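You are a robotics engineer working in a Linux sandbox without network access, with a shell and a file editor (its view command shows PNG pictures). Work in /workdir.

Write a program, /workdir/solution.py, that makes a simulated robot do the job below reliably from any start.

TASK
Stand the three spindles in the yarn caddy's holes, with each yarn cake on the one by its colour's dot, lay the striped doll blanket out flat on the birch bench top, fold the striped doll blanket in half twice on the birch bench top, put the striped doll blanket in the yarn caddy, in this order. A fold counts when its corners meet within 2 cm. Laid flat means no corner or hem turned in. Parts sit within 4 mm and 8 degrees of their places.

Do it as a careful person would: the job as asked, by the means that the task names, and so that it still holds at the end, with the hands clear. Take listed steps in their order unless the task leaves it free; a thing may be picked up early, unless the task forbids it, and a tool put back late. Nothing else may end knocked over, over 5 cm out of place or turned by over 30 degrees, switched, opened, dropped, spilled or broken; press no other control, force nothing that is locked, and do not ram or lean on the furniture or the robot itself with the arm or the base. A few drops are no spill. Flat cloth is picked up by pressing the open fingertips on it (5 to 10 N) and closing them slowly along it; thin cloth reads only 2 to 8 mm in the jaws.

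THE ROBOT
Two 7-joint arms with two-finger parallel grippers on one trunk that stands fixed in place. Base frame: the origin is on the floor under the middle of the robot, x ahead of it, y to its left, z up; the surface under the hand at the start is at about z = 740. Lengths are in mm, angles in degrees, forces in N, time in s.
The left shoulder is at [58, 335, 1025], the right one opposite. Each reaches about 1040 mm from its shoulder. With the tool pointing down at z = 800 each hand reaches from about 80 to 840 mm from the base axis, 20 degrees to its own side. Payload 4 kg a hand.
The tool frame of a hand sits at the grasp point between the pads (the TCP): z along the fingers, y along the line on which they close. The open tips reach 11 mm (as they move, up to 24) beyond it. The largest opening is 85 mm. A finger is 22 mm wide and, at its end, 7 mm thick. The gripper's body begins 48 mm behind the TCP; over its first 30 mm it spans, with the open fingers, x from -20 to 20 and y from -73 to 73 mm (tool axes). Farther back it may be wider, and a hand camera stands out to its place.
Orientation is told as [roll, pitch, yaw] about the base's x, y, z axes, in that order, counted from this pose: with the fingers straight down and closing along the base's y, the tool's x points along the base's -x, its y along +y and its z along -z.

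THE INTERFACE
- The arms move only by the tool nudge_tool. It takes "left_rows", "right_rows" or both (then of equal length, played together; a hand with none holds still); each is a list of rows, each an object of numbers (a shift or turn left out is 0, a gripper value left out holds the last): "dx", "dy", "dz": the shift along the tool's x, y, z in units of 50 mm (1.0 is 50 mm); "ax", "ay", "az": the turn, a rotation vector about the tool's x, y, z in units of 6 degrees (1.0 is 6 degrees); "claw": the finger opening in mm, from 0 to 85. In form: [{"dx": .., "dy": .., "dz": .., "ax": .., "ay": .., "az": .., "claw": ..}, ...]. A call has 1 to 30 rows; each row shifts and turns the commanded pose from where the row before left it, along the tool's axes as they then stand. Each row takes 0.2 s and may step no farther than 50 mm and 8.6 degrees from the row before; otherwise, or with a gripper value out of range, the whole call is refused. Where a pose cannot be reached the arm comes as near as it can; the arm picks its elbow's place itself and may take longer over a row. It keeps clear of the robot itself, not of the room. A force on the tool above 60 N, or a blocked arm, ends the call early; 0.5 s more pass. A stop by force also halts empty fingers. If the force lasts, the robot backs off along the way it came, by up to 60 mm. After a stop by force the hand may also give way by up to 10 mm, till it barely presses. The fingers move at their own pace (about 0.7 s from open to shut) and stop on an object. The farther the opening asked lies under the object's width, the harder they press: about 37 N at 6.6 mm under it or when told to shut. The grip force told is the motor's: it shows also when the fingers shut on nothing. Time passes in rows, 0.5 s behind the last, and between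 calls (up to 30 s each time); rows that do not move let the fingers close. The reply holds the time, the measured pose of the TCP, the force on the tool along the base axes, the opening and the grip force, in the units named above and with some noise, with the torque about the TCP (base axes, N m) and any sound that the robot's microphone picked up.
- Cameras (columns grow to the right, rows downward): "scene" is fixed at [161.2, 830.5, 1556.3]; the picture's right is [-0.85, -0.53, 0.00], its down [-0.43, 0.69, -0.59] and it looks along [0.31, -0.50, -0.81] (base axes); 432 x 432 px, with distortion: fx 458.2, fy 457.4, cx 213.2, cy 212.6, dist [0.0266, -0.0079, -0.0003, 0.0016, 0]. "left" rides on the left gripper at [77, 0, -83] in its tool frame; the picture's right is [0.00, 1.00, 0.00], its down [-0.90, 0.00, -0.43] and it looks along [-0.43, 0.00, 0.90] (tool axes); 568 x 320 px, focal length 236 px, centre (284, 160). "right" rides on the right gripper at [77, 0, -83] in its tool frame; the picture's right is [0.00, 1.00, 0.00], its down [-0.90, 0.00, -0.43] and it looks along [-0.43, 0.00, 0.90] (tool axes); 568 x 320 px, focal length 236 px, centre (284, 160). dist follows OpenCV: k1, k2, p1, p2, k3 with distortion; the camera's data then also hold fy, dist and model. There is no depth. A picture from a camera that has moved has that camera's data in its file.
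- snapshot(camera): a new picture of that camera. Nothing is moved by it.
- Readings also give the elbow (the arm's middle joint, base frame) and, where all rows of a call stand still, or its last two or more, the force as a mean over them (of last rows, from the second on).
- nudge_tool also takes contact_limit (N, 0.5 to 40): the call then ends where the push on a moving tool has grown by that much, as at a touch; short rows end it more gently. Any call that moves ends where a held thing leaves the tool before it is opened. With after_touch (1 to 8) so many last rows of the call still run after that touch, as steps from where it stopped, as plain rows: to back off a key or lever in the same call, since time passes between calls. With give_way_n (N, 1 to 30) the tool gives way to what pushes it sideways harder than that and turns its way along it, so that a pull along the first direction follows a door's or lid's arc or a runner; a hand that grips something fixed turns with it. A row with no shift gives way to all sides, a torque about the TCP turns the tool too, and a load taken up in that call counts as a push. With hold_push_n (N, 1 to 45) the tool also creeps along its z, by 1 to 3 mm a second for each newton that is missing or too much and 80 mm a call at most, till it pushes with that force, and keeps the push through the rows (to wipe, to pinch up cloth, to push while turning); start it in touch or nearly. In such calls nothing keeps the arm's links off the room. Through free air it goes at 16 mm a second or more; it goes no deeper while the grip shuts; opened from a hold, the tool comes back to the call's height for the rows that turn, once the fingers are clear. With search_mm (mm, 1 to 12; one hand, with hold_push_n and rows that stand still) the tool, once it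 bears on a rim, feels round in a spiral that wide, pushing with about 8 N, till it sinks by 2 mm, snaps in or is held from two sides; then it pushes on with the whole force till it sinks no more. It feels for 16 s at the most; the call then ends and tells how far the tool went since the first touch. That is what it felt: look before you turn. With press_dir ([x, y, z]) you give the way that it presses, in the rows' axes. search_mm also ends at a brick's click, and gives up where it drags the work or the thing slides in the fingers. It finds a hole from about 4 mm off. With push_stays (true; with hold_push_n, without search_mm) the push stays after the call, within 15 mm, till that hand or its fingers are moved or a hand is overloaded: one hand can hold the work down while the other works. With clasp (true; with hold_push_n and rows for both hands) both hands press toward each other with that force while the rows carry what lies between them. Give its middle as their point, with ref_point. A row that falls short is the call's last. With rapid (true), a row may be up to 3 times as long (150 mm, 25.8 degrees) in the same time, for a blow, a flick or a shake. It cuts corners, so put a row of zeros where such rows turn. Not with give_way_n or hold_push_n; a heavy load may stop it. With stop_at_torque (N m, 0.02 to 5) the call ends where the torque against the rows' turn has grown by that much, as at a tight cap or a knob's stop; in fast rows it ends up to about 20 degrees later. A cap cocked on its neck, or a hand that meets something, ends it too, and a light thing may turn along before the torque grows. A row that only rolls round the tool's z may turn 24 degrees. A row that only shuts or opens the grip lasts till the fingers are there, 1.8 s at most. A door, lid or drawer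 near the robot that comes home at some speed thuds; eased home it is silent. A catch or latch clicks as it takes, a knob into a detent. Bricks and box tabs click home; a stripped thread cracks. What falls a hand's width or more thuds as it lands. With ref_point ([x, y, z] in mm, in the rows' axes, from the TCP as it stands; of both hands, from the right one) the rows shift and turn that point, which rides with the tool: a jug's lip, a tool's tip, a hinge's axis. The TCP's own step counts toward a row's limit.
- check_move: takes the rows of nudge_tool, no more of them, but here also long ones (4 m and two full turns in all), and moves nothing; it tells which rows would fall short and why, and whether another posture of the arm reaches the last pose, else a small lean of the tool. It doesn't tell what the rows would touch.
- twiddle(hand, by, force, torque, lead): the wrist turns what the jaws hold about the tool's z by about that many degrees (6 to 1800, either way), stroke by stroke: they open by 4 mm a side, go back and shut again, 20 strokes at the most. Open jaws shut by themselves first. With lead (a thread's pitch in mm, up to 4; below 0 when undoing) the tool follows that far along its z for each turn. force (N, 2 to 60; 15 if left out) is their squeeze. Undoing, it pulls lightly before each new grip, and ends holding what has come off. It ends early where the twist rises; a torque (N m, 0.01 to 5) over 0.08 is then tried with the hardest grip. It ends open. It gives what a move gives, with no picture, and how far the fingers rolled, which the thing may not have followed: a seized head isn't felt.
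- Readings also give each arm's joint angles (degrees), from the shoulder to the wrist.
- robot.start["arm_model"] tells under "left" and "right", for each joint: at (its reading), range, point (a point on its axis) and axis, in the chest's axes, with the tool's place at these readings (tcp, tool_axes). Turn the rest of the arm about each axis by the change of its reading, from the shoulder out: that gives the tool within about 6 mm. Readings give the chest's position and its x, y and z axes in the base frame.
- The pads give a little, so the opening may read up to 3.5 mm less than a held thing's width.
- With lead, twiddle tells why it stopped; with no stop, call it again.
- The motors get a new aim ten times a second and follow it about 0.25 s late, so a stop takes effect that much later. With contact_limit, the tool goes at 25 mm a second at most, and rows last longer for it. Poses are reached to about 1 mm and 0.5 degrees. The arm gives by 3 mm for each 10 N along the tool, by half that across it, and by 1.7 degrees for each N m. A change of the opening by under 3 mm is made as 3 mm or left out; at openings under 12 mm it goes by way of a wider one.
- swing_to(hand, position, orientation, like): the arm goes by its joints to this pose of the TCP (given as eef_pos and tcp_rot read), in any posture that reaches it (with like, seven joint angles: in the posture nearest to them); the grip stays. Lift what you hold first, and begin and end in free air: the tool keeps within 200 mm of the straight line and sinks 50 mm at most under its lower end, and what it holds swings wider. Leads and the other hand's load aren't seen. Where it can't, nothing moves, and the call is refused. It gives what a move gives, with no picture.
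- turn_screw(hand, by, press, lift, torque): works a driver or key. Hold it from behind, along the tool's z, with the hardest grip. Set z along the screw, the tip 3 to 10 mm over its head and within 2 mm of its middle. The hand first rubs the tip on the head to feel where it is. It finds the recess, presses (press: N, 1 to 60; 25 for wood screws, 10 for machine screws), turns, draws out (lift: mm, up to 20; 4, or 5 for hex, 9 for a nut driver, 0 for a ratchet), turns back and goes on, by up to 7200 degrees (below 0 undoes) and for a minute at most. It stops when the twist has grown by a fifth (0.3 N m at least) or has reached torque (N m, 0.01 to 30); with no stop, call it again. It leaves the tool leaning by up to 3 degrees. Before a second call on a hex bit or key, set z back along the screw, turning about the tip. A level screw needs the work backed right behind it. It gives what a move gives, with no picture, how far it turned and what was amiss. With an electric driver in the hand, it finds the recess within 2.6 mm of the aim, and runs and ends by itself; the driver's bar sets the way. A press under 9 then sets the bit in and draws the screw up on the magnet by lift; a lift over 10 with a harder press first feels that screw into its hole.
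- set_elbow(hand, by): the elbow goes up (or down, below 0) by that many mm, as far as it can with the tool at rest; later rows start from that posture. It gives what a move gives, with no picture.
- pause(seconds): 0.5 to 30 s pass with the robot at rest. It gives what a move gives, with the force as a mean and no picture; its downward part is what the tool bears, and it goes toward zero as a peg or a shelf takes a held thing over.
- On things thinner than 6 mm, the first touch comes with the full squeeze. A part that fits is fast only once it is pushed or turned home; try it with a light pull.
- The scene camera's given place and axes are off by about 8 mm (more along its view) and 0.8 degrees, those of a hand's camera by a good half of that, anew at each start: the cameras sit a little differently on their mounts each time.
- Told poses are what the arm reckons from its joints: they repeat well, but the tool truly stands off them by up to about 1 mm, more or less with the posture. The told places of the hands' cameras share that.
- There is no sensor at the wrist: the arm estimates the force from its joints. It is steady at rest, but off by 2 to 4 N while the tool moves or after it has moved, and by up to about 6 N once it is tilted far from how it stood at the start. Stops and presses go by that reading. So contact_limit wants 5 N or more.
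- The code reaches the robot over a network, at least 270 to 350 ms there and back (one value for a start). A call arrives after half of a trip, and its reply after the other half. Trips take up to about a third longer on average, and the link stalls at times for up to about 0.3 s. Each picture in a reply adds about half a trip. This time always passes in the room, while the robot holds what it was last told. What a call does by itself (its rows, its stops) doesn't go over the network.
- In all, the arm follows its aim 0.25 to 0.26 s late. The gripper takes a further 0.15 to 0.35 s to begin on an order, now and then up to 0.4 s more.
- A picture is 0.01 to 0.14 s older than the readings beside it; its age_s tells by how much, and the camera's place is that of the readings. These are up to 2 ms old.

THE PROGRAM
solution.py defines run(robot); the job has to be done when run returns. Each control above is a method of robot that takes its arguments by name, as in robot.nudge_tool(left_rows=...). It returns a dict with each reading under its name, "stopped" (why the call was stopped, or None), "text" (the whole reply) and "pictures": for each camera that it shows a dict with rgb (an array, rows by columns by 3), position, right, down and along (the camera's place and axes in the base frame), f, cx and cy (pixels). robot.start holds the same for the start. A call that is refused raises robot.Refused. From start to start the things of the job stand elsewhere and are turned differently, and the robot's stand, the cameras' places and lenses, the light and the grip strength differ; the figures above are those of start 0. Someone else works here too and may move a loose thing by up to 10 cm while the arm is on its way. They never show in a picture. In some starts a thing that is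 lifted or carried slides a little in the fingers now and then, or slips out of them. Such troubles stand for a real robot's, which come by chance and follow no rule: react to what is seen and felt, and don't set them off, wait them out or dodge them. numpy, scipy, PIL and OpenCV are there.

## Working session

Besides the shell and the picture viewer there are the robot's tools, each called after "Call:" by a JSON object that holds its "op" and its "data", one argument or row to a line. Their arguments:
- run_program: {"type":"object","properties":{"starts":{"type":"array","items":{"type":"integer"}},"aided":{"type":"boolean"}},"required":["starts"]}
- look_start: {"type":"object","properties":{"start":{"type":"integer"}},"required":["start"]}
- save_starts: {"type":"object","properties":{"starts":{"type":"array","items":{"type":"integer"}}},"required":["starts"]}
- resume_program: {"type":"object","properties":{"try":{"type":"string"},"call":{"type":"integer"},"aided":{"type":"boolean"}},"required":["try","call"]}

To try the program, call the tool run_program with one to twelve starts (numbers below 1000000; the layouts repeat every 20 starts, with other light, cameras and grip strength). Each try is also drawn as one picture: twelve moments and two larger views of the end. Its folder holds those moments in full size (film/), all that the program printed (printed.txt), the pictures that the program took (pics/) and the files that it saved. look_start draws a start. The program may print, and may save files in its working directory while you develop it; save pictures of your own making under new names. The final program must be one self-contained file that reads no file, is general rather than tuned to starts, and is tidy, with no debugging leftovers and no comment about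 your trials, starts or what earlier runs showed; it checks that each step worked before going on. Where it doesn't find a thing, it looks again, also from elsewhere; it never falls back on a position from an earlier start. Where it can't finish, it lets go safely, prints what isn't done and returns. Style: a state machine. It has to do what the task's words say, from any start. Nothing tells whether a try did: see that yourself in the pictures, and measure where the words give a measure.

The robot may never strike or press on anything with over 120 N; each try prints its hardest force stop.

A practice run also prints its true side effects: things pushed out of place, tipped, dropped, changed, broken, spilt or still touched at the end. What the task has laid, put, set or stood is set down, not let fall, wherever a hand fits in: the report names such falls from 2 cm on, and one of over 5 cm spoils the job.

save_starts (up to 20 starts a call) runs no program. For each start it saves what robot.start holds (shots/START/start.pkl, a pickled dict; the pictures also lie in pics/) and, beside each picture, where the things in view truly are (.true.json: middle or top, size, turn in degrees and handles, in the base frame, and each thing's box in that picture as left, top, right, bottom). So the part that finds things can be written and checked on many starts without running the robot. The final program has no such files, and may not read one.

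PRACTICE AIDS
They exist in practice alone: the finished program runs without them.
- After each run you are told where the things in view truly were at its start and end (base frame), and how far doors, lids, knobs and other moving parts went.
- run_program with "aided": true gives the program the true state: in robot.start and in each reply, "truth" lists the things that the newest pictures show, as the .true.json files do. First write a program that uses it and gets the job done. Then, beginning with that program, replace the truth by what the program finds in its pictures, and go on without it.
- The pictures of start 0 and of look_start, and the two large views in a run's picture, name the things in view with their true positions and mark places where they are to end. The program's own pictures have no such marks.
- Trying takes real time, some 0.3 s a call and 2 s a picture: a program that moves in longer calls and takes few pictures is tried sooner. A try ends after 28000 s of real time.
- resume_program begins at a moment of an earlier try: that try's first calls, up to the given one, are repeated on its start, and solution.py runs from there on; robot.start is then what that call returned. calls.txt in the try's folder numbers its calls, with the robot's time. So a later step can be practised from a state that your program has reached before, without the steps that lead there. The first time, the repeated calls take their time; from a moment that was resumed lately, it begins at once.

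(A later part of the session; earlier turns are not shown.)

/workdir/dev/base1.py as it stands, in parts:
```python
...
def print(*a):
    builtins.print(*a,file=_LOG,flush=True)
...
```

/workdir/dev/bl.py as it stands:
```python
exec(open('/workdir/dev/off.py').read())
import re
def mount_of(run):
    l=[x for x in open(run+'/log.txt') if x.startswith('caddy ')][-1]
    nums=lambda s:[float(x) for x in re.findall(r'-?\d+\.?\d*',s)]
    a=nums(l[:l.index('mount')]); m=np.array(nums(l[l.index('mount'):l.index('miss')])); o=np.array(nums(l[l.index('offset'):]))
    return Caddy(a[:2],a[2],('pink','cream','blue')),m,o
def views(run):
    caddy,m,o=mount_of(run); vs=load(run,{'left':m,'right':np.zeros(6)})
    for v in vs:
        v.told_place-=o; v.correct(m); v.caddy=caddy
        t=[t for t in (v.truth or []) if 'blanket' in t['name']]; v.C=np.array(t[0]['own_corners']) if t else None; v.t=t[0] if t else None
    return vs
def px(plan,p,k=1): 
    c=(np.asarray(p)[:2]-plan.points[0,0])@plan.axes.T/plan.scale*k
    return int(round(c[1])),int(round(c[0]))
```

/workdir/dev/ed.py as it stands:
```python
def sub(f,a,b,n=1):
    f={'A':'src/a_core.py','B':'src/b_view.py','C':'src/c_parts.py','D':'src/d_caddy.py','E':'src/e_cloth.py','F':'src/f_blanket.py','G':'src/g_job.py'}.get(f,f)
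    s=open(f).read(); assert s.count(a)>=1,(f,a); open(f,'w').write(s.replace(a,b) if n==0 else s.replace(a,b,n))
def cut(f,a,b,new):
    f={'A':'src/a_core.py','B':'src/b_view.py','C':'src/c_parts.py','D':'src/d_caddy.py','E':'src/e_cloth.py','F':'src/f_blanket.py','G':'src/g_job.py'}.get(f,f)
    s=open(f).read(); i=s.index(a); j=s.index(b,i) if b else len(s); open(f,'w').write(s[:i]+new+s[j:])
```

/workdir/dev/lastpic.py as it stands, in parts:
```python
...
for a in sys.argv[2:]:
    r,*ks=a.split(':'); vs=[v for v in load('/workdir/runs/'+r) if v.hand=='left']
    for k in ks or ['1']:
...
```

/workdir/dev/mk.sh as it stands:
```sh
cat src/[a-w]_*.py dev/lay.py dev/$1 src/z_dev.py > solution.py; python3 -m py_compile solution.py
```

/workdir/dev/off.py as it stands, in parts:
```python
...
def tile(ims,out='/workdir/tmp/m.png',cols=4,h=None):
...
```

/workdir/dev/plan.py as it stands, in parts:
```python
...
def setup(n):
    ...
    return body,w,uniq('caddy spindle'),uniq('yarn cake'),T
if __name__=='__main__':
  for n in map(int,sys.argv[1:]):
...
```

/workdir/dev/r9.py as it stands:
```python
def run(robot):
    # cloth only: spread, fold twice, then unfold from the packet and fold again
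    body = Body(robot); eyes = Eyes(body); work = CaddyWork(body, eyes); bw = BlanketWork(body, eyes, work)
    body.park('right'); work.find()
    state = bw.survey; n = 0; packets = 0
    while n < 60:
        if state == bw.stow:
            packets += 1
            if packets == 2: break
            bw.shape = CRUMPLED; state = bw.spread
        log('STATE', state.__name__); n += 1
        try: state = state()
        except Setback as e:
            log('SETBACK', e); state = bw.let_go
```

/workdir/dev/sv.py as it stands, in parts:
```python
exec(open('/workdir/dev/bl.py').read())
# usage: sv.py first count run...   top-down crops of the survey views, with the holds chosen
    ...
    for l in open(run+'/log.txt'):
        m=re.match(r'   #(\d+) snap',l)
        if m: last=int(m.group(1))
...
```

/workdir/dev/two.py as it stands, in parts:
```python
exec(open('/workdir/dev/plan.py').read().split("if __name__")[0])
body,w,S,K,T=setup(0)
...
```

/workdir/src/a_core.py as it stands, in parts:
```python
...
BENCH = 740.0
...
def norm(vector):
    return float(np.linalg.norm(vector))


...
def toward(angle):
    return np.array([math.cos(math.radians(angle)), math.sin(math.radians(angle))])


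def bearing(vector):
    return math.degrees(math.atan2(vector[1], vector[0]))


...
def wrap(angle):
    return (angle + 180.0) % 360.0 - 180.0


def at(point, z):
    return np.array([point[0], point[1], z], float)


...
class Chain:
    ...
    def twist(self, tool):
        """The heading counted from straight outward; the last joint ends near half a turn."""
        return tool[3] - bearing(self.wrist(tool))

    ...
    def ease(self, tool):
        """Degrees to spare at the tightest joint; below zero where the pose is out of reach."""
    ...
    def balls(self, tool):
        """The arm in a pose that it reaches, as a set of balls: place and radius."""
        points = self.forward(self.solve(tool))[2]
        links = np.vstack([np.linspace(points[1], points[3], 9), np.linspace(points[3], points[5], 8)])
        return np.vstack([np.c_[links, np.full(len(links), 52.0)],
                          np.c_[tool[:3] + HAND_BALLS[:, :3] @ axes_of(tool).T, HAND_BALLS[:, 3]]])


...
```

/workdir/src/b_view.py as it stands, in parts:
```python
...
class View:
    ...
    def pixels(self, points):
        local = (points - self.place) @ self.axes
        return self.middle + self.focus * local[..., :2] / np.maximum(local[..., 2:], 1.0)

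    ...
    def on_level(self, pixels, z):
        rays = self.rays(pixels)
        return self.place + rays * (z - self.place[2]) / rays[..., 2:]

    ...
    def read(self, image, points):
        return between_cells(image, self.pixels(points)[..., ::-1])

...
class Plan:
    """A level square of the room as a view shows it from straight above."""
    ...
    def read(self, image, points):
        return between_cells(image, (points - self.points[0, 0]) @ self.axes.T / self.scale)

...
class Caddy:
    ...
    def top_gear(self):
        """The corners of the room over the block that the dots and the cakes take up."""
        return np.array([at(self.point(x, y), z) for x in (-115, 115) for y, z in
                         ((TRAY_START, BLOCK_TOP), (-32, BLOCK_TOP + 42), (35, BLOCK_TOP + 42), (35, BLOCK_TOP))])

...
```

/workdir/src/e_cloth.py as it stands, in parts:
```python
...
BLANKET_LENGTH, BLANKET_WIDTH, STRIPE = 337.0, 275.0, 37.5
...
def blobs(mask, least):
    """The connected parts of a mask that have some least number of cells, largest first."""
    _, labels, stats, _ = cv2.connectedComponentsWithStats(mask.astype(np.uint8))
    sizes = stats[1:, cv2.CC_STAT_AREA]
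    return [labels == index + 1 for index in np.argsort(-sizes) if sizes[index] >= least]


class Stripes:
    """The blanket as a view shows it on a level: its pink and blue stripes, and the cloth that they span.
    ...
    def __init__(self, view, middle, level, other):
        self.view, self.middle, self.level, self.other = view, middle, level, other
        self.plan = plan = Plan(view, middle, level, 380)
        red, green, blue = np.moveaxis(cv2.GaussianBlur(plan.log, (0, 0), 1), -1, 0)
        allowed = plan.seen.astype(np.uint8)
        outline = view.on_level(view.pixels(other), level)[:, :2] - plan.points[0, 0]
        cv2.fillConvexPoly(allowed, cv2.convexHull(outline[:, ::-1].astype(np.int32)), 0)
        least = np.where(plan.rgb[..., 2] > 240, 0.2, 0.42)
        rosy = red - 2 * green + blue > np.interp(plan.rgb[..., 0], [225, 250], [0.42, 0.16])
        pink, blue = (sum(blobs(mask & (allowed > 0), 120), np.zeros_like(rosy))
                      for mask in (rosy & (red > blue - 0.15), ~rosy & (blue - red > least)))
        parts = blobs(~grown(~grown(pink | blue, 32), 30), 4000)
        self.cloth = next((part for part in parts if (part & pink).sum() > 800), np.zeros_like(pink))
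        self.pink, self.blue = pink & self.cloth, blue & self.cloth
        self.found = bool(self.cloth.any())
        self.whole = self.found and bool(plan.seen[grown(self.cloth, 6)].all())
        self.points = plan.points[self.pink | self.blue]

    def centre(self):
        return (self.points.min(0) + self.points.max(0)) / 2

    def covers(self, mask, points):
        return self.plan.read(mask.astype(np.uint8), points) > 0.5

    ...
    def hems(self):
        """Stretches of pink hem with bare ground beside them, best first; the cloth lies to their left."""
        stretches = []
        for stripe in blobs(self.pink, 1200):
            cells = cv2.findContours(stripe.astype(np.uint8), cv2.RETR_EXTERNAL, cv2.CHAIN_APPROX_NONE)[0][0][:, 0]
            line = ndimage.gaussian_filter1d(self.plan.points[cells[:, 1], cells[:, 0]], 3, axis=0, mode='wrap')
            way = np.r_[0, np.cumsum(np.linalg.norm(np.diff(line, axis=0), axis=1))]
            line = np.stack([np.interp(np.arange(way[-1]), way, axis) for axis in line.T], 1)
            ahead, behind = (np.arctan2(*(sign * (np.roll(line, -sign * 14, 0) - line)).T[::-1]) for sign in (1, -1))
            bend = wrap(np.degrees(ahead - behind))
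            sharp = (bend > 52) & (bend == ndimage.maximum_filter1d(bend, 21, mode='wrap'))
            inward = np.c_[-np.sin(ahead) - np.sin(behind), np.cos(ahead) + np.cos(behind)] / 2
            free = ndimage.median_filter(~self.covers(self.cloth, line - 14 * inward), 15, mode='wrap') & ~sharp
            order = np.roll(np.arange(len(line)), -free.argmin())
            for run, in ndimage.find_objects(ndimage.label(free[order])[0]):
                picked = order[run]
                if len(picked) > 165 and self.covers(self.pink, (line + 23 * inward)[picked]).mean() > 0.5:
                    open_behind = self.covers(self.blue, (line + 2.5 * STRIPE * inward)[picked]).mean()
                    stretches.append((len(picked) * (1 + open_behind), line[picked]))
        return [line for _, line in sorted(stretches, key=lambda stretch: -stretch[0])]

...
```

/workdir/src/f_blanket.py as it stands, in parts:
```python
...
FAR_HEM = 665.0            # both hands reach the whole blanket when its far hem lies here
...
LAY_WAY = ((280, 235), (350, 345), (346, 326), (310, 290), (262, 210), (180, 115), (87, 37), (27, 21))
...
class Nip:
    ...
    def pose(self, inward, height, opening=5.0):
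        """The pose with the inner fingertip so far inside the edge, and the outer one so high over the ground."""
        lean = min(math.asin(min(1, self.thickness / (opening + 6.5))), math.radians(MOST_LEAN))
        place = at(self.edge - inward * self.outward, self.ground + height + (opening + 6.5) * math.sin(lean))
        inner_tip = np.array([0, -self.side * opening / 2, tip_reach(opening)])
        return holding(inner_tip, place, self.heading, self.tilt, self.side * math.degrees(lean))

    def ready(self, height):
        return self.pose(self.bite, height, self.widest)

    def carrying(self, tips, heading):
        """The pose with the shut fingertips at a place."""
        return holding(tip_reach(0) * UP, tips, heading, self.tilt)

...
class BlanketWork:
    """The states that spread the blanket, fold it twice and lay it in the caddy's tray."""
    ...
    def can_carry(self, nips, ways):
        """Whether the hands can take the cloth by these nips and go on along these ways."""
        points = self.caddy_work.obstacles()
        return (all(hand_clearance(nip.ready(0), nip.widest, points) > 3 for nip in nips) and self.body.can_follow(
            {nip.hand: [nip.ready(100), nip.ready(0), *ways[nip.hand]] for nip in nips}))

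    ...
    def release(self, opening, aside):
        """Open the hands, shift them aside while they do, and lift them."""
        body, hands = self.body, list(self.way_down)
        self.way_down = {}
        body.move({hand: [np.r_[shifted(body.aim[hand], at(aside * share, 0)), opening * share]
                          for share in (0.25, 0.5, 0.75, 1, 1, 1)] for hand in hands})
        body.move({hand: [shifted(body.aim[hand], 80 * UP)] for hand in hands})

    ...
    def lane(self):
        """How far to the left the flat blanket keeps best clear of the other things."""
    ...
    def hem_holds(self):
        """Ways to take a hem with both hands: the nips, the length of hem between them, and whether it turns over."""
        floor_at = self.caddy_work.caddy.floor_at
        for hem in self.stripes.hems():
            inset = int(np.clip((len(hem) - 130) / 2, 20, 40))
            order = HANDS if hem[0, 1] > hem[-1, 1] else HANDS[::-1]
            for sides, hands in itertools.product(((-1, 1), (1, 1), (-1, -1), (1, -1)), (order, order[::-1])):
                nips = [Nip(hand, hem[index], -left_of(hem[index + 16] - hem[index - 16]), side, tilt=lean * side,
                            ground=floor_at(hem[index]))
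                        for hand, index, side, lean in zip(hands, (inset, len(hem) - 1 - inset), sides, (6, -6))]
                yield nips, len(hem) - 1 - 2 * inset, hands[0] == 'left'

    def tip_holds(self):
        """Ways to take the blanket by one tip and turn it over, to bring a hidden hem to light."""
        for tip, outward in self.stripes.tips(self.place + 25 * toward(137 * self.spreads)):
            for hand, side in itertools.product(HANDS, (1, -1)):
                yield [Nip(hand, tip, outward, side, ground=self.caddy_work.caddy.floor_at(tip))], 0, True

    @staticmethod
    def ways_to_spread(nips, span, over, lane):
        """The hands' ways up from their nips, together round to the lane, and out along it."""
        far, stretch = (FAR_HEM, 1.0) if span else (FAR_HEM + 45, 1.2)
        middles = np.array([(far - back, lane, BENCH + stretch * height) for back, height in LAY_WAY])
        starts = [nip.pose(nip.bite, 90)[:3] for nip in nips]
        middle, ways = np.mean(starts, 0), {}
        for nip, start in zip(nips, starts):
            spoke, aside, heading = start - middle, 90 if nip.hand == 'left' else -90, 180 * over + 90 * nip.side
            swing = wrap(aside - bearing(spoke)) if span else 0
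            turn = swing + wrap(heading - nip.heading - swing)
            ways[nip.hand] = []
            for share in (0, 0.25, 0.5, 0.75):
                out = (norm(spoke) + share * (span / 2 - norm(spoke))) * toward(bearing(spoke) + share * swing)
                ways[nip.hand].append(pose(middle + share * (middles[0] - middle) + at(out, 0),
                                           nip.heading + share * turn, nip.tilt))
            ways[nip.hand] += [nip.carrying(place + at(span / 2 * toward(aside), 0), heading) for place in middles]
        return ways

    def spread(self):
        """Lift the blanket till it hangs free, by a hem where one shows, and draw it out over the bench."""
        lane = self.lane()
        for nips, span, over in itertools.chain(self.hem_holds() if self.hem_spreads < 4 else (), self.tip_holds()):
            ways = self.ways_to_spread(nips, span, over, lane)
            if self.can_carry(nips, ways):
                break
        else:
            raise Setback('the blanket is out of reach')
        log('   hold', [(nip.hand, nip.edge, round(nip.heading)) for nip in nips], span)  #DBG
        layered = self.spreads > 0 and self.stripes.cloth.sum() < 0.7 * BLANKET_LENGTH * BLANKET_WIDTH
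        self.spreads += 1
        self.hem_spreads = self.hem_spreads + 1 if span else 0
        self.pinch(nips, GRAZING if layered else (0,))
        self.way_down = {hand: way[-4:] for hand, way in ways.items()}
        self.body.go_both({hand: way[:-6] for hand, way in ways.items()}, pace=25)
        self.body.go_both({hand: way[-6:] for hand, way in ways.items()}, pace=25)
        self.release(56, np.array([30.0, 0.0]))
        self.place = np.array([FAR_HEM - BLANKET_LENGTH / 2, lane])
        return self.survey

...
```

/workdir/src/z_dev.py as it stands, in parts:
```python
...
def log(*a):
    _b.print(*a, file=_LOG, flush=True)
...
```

View /workdir/tmp/m.png

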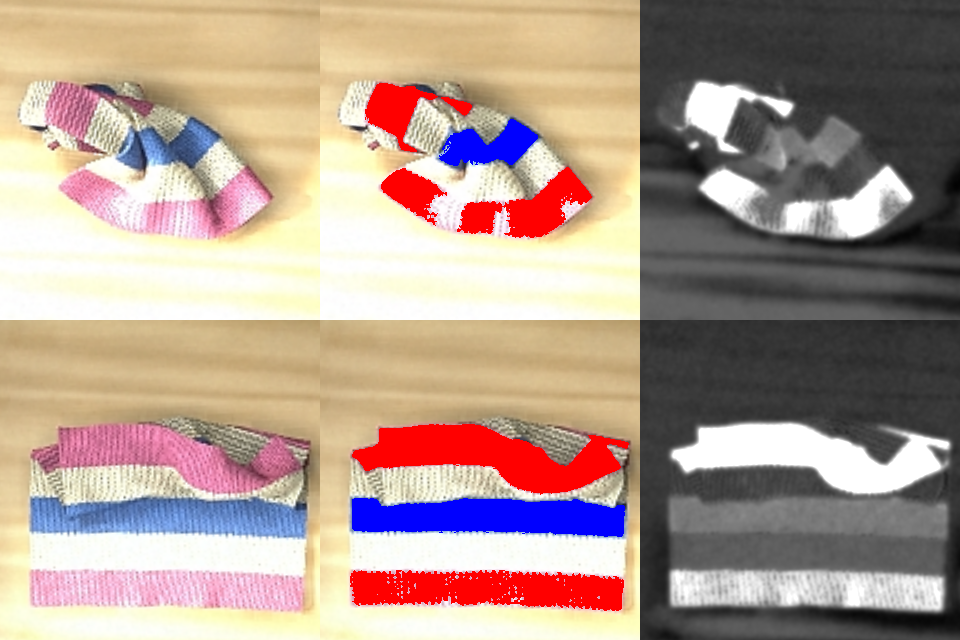

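```bash
cd /workdir; python3 - <<'E'
exec(open('dev/ed.py').read())
cut('E',"        least = np.where(plan.rgb[..., 2]","        parts = blobs(~grown",'''        glare = cv2.dilate(plan.rgb, np.ones((5, 5)))
        rosy = red - 2 * green + blue > np.interp(glare[..., 0], [235, 253], [0.42, 0.12])
        bluish = blue - red > np.interp(glare[..., 2], [235, 253], [0.42, 0.2])
        pink, blue = (sum(blobs(mask & (allowed > 0), 120), np.zeros_like(rosy))
                      for mask in (ndimage.binary_closing(rosy & (red > blue - 0.15), iterations=2), bluish & ~rosy))
''')
E
cat > tmp/t.py <<'E'
exec(open('/workdir/dev/bl.py').read())
exec(open('/workdir/dev/plan.py').read().split("if __name__")[0].split('\n',1)[1])
def why(bw,nips,ways):
    W={n.hand:[n.ready(100),n.ready(0),*ways[n.hand]] for n in nips}
    for h,way in W.items():
        tw=np.array([bw.body.chain[h].twist(s) for s in way]); tw=wrap(tw[0])+np.r_[0,np.cumsum(wrap(np.diff(tw)))]
        if abs(tw).max()>168: return 'T'
    for h,way in W.items():
        e=[bw.body.chain[h].ease(s) for s in way]
        if min(e)<4: return 'e%s%d'%(h[0],np.argmin(e))
    g=[]
    for st in zip(*W.values()):
        one,other=(bw.body.chain[h].balls(s) for h,s in zip(W,st)); g.append((np.linalg.norm(one[:, None, :3] - other[:, :3], axis=-1) - one[:, 3:] - other[:, 3]).min())
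    return 'g%d@%d'%(min(g),np.argmin(g))
ims=[]
for r in ('026_start111','026_start106','026_start110','026_start102'):
    run='/workdir/runs/'+r; vs={v.n:v for v in views(run)}; body,w,*_=setup(int(r[-2:])%20); out=''
    for l in open(run+'/log.txt'):
        m=re.match(r'   #(\d+) snap',l)
        if m: last=int(m.group(1))
        if l.startswith('survey'):
            v=vs[last]; c=np.array([float(x) for x in re.findall(r'-?\d+\.?\d*',l[:l.index(']')])]); w.caddy=v.caddy
            bw=BlanketWork(body,None,w); bw.stripes=Stripes(v,c,746,w.caddy.top_gear()); bw.place=bw.stripes.centre(); t0=time.time(); lane=bw.lane()
            H=list(bw.hem_holds())
            if last in (132,214): print(r,last,[len(h) for h in bw.stripes.hems()])
            if H and not any(bw.can_carry(n,bw.ways_to_spread(n,s,o,lane)) for n,s,o in H):
                print(r[-3:],last,H[0][1],[why(bw,n,bw.ways_to_spread(n,s,o,lane)) for n,s,o in H[:8]])
                p=Plan(v,c,748,230,230/120); im=p.rgb.astype(np.uint8).copy()
                for q in bw.stripes.hems()[0][::4]: cv2.circle(im,px(p,q),1,(255,255,0),-1)
                if v.C is not None:
                    for j,q in enumerate(v.C): cv2.circle(im,px(p,v.on_level(v.pixels(q),748)),3,(0,255,0) if j<2 else (0,0,0),-1)
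                im=im[::-1,::-1].copy(); cv2.putText(im,r[9:]+' #%d'%(v.n),(3,12),0,.45,(255,255,255)); ims.append(im)
tile(ims,cols=6)
E
python3 tmp/t.py
```

```text
026_start111 132 [239]
111 160 129 ['T', 'T', 'T', 'T', 'g0@5', 'g-20@0', 'g-45@6', 'g-45@6']
026_start111 214 [267, 184]
111 301 129 ['T', 'T', 'T', 'T', 'er0', 'er0', 'er0', 'T']
111 313 134 ['T', 'T', 'T', 'T', 'er0', 'er0', 'er0', 'T']
111 400 208 ['T', 'T', 'T', 'T', 'er0', 'er0', 'er0', 'T']
111 412 129 ['el1', 'T', 'el1', 'g-16@2', 'el1', 'T', 'el1', 'T']
111 425 130 ['T', 'T', 'el1', 'g-14@2', 'T', 'T', 'el1', 'g-51@5']
111 492 137 ['T', 'T', 'el0', 'el0', 'T', 'T', 'el0', 'T']
106 225 130 ['el1', 'T', 'el1', 'g-40@0', 'el1', 'T', 'el1', 'T']
106 237 130 ['T', 'T', 'T', 'T', 'er0', 'g-20@0', 'er0', 'T']
106 249 144 ['er0', 'T', 'er0', 'T', 'er0', 'er0', 'er0', 'T']
106 369 149 ['T', 'T', 'g-21@2', 'er0', 'T', 'T', 'g-36@5', 'T']
106 393 130 ['T', 'T', 'er2', 'er0', 'T', 'T', 'er2', 'T']
106 512 192 ['el1', 'T', 'el1', 'g-44@0', 'el1', 'T', 'el1', 'T']
106 524 130 ['T', 'T', 'T', 'T', 'er0', 'g-15@0', 'er0', 'T']
106 536 129 ['T', 'T', 'g-7@5', 'T', 'T', 'er0', 'g-45@6', 'T']
026_start110 132 [237]
110 270 129 ['T', 'T', 'g-10@4', 'T', 'T', 'g-92@2', 'g-45@6', 'T']
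110 282 160 ['T', 'T', 'g-1@2', 'er0', 'T', 'T', 'g-36@3', 'T']
110 381 160 ['el1', 'T', 'el1', 'g-27@0', 'el1', 'T', 'el1', 'T']
110 405 125 ['T', 'T', 'T', 'T', 'T', 'er0', 'g-49@6', 'T']
110 418 129 ['T', 'T', 'T', 'T', 'g-48@2', 'er0', 'g-51@2', 'T']
110 502 200 ['T', 'T', 'T', 'T', 'g14@2', 'g-93@2', 'g0@3', 'T']
102 152 130 ['T', 'T', 'T', 'T', 'g-28@2', 'g-90@0', 'g-46@5', 'T']
102 194 186 ['T', 'T', 'er2', 'T', 'T', 'er0', 'er2', 'T']
026_start102 214 []
102 263 235 ['T', 'T', 'g-1@2', 'er0', 'T', 'T', 'g5@2', 'T']
```

View /workdir/tmp/m.png

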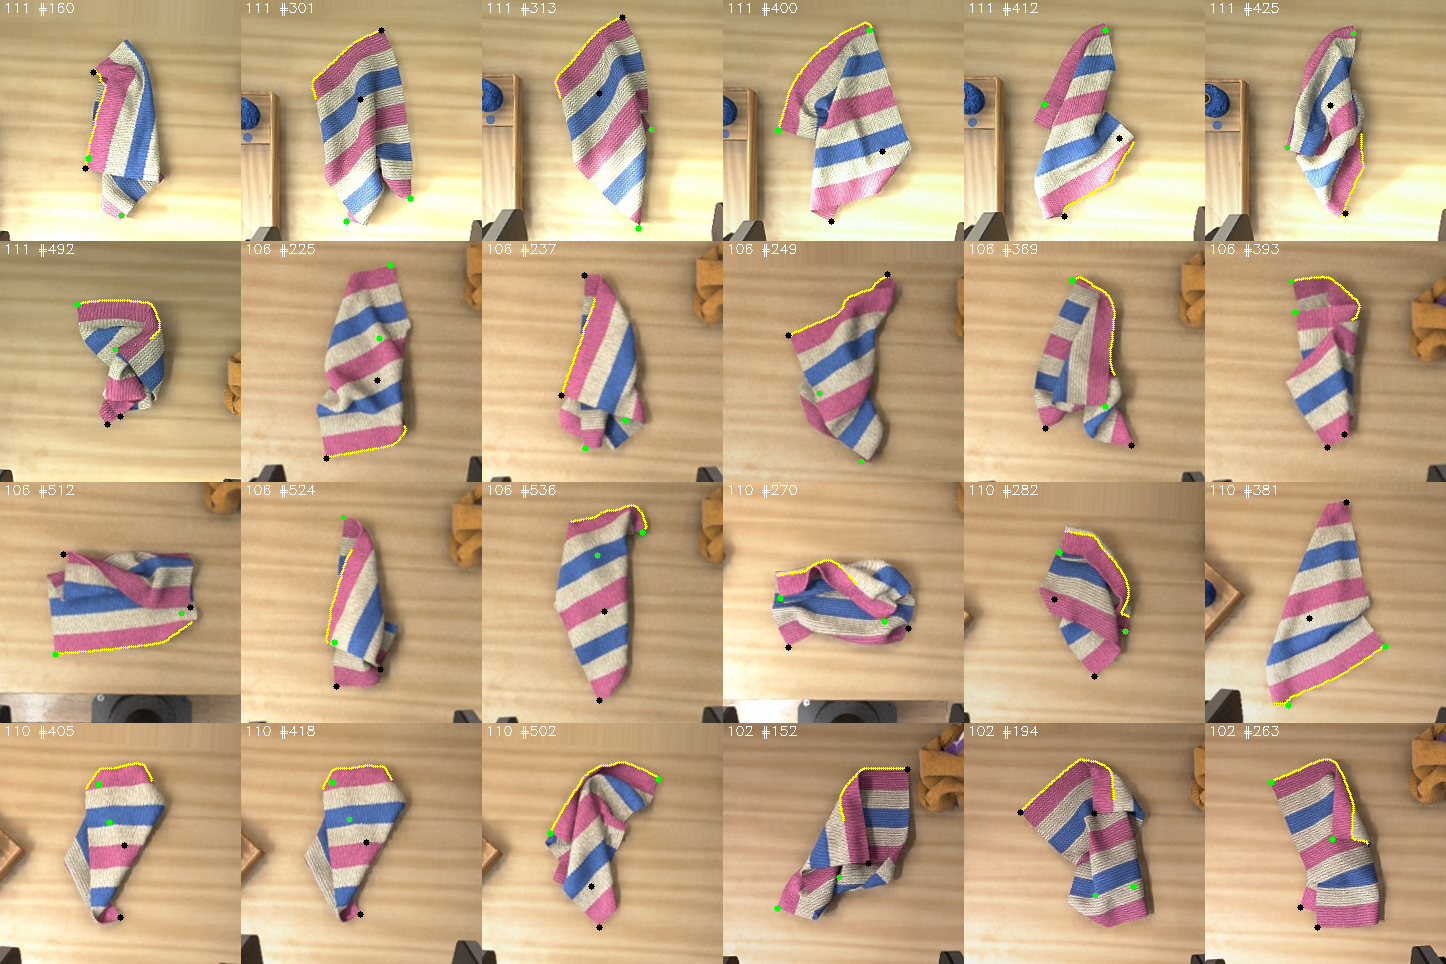

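```bash
cd /workdir; python3 - <<'E'
exec(open('dev/ed.py').read())
cut('E',"            order = np.roll(np.arange(len(line))","        return [line for _, line",'''            hemlike = self.covers(self.pink, line + 23 * inward) & ~self.covers(self.pink, line + 58 * inward)
            order = np.roll(np.arange(len(line)), -free.argmin())
            for run, in ndimage.find_objects(ndimage.label(free[order])[0]):
                good = np.flatnonzero(hemlike[order[run]])
                if len(good) > 120 and np.ptp(good) > 175:
                    picked = order[run][good[0]:good[-1]]
                    open_behind = self.covers(self.blue, (line + 2.5 * STRIPE * inward)[picked]).mean()
                    stretches.append((len(picked) * (1 + open_behind), line[picked]))
''')
cut('F','''    @staticmethod
    def ways_to_spread''','    def spread(self)','''    @staticmethod
    def ways_to_spread(nips, span, over, end, course):
        """The hands' ways up from their nips, together round to a course, and along it to where the edge is to end."""
        middles = [at(end - back * toward(course), BENCH + height * (1 if span else 1.2)) for back, height in LAY_WAY]
        starts = [nip.pose(nip.bite, 90)[:3] for nip in nips]
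        middle, ways = np.mean(starts, 0), {}
        for nip, start in zip(nips, starts):
            spoke, aside = start - middle, course + (90 if nip.hand == 'left' else -90)
            heading = course + 180 * over + 90 * nip.side
            swing = wrap(aside - bearing(spoke)) if span else 0
            turn = swing + wrap(heading - nip.heading - swing)
            ways[nip.hand] = []
            for share in (0, 0.25, 0.5, 0.75):
                out = (norm(spoke) + share * (span / 2 - norm(spoke))) * toward(bearing(spoke) + share * swing)
                ways[nip.hand].append(pose(middle + share * (middles[0] - middle) + at(out, 0),
                                           nip.heading + share * turn, nip.tilt))
            ways[nip.hand] += [nip.carrying(place + at(span / 2 * toward(aside), 0), heading) for place in middles]
        return ways

''')
sub('F','''        """Lift the blanket till it hangs free, by a hem where one shows, and draw it out over the bench."""''','''        """Lift the blanket till it hangs free and draw it out over the bench.

        By a hem it is drawn away from the robot; by a tip to the left, so that its hems then lie well for both hands.
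        """''')
sub('F',"            ways = self.ways_to_spread(nips, span, over, lane)\n","""            end, course = (np.array([FAR_HEM, lane]), 0) if span else (np.array([440, lane + 160]), 90)
            ways = self.ways_to_spread(nips, span, over, end, course)
""")
sub('F','''        self.release(56, np.array([30.0, 0.0]))
        self.place = np.array([FAR_HEM - BLANKET_LENGTH / 2, lane])
''','''        self.release(56, 30 * toward(course))
        self.place = end - BLANKET_LENGTH / 2 * toward(course)
''')
sub('F',"inset = int(np.clip((len(hem) - 130) / 2, 20, 40))","inset = int(np.clip((len(hem) - 140) / 2, 20, 34))")
E
cat > tmp/t.py <<'E'
exec(open('/workdir/dev/bl.py').read())
exec(open('/workdir/dev/plan.py').read().split("if __name__")[0].split('\n',1)[1])
for run in sorted(glob.glob('/workdir/runs/026*'))+sorted(glob.glob('/workdir/runs/025*')):
    try: vs={v.n:v for v in views(run)}
    except: continue
    body,w,*_=setup(int(run.split('start')[1])%20); out=''; k=0
    for l in open(run+'/log.txt'):
        m=re.match(r'   #(\d+) snap',l)
        if m: last=int(m.group(1))
        if l.startswith('survey') and k<2:
            k+=1
            v=vs[last]; c=np.array([float(x) for x in re.findall(r'-?\d+\.?\d*',l[:l.index(']')])]); w.caddy=v.caddy
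            bw=BlanketWork(body,None,w); bw.stripes=Stripes(v,c,746,w.caddy.top_gear()); bw.place=bw.stripes.centre(); lane=bw.lane()
            for j,(nips,span,over) in enumerate(bw.hem_holds()):
                if bw.can_carry(nips,bw.ways_to_spread(nips,span,over,np.array([FAR_HEM,lane]),0)): break
            else: span=-1
            out+=' %s was %s :%d/%d'%([len(h) for h in bw.stripes.hems()],l[l.rindex('['):].strip(),span,j)+str([int(np.linalg.norm(v.C[:,:2]-n.edge,axis=1).min()) for n in nips])
    print(run[-12:],out)
E
python3 tmp/t.py
```

```text
026_start100  [233] was [237] :164/0[35, 10] [260, 227] was [264, 173] :191/0[39, 42]
026_start101  [231] was [235] :162/0[37, 11] [266, 257] was [266, 261] :197/0[39, 38]
026_start102  [235] was [239] :166/0[32, 12] [200] was [205, 77] :-1/7[35, 123]
026_start103  [232] was [237, 97] :163/0[33, 11] [271, 256] was [272, 261] :202/0[35, 41]
026_start104  [232] was [237] :163/0[34, 11] [270, 254] was [271, 259] :201/0[36, 40]
026_start105  [233] was [237] :164/0[36, 12] [268, 265] was [268, 269] :199/0[38, 40]
026_start106  [233] was [237] :164/0[34, 11] [261, 260] was [264, 261] :192/0[37, 38]
026_start107  [232] was [236] :163/0[35, 14] [257, 225] was [260, 169, 56] :188/0[37, 43]
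026_start108  [232] was [234] :163/0[35, 14] [257, 251] was [263, 250] :188/0[39, 42]
026_start109 
026_start110  [231] was [237] :162/0[35, 11] [270, 260] was [271, 266] :201/0[36, 40]
026_start111  [233] was [84] :164/0[35, 9] [231] was [58] :162/0[37, 10]
s/025_start1  [231] was [234] :162/0[37, 11] [262, 258] was [264, 260] :193/0[39, 40]
/025_start10  [231] was [236] :162/0[37, 12] [268, 262] was [269, 266] :199/0[37, 40]
/025_start11  [232] was [235] :163/0[35, 13] [259, 230] was [264, 175] :190/0[40, 39]
/025_start13  [231] was [236] :162/0[36, 10] [261, 260] was [266, 260] :192/0[37, 42]
/025_start14  [233] was [236] :164/0[36, 10] [268, 264] was [269, 270] :199/0[37, 39]
/025_start17  [232] was [236] :163/0[36, 8] [254, 255] was [257, 256] :185/0[41, 37]
/025_start18  [231] was [235] :162/0[35, 12] [261] was [265, 145] :192/0[42, 38]
/025_start19  [230] was [235] :161/0[36, 12] [268, 263] was [270, 268] :199/0[36, 41]
s/025_start3  [232] was [234] :163/0[37, 9] [261, 231] was [264, 175, 57] :192/0[38, 42]
s/025_start5  [231] was [233] :162/0[36, 12] [268] was [269, 133] :199/0[38, 41]
s/025_start8  [232] was [233] :163/0[35, 12] [265, 254] was [265, 257] :196/0[38, 39]
s/025_start9  [234] was [235] :165/0[35, 11] [257, 264] was [263, 259] :188/0[42, 39]
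```

```bash
cd /workdir; sed -i 's/(len(hem) - 140) \/ 2, 20, 34)/(len(hem) - 140) \/ 2, 20, 37)/' src/f_blanket.py; sh dev/mk.sh r9.py
```

```text
(no output)
```

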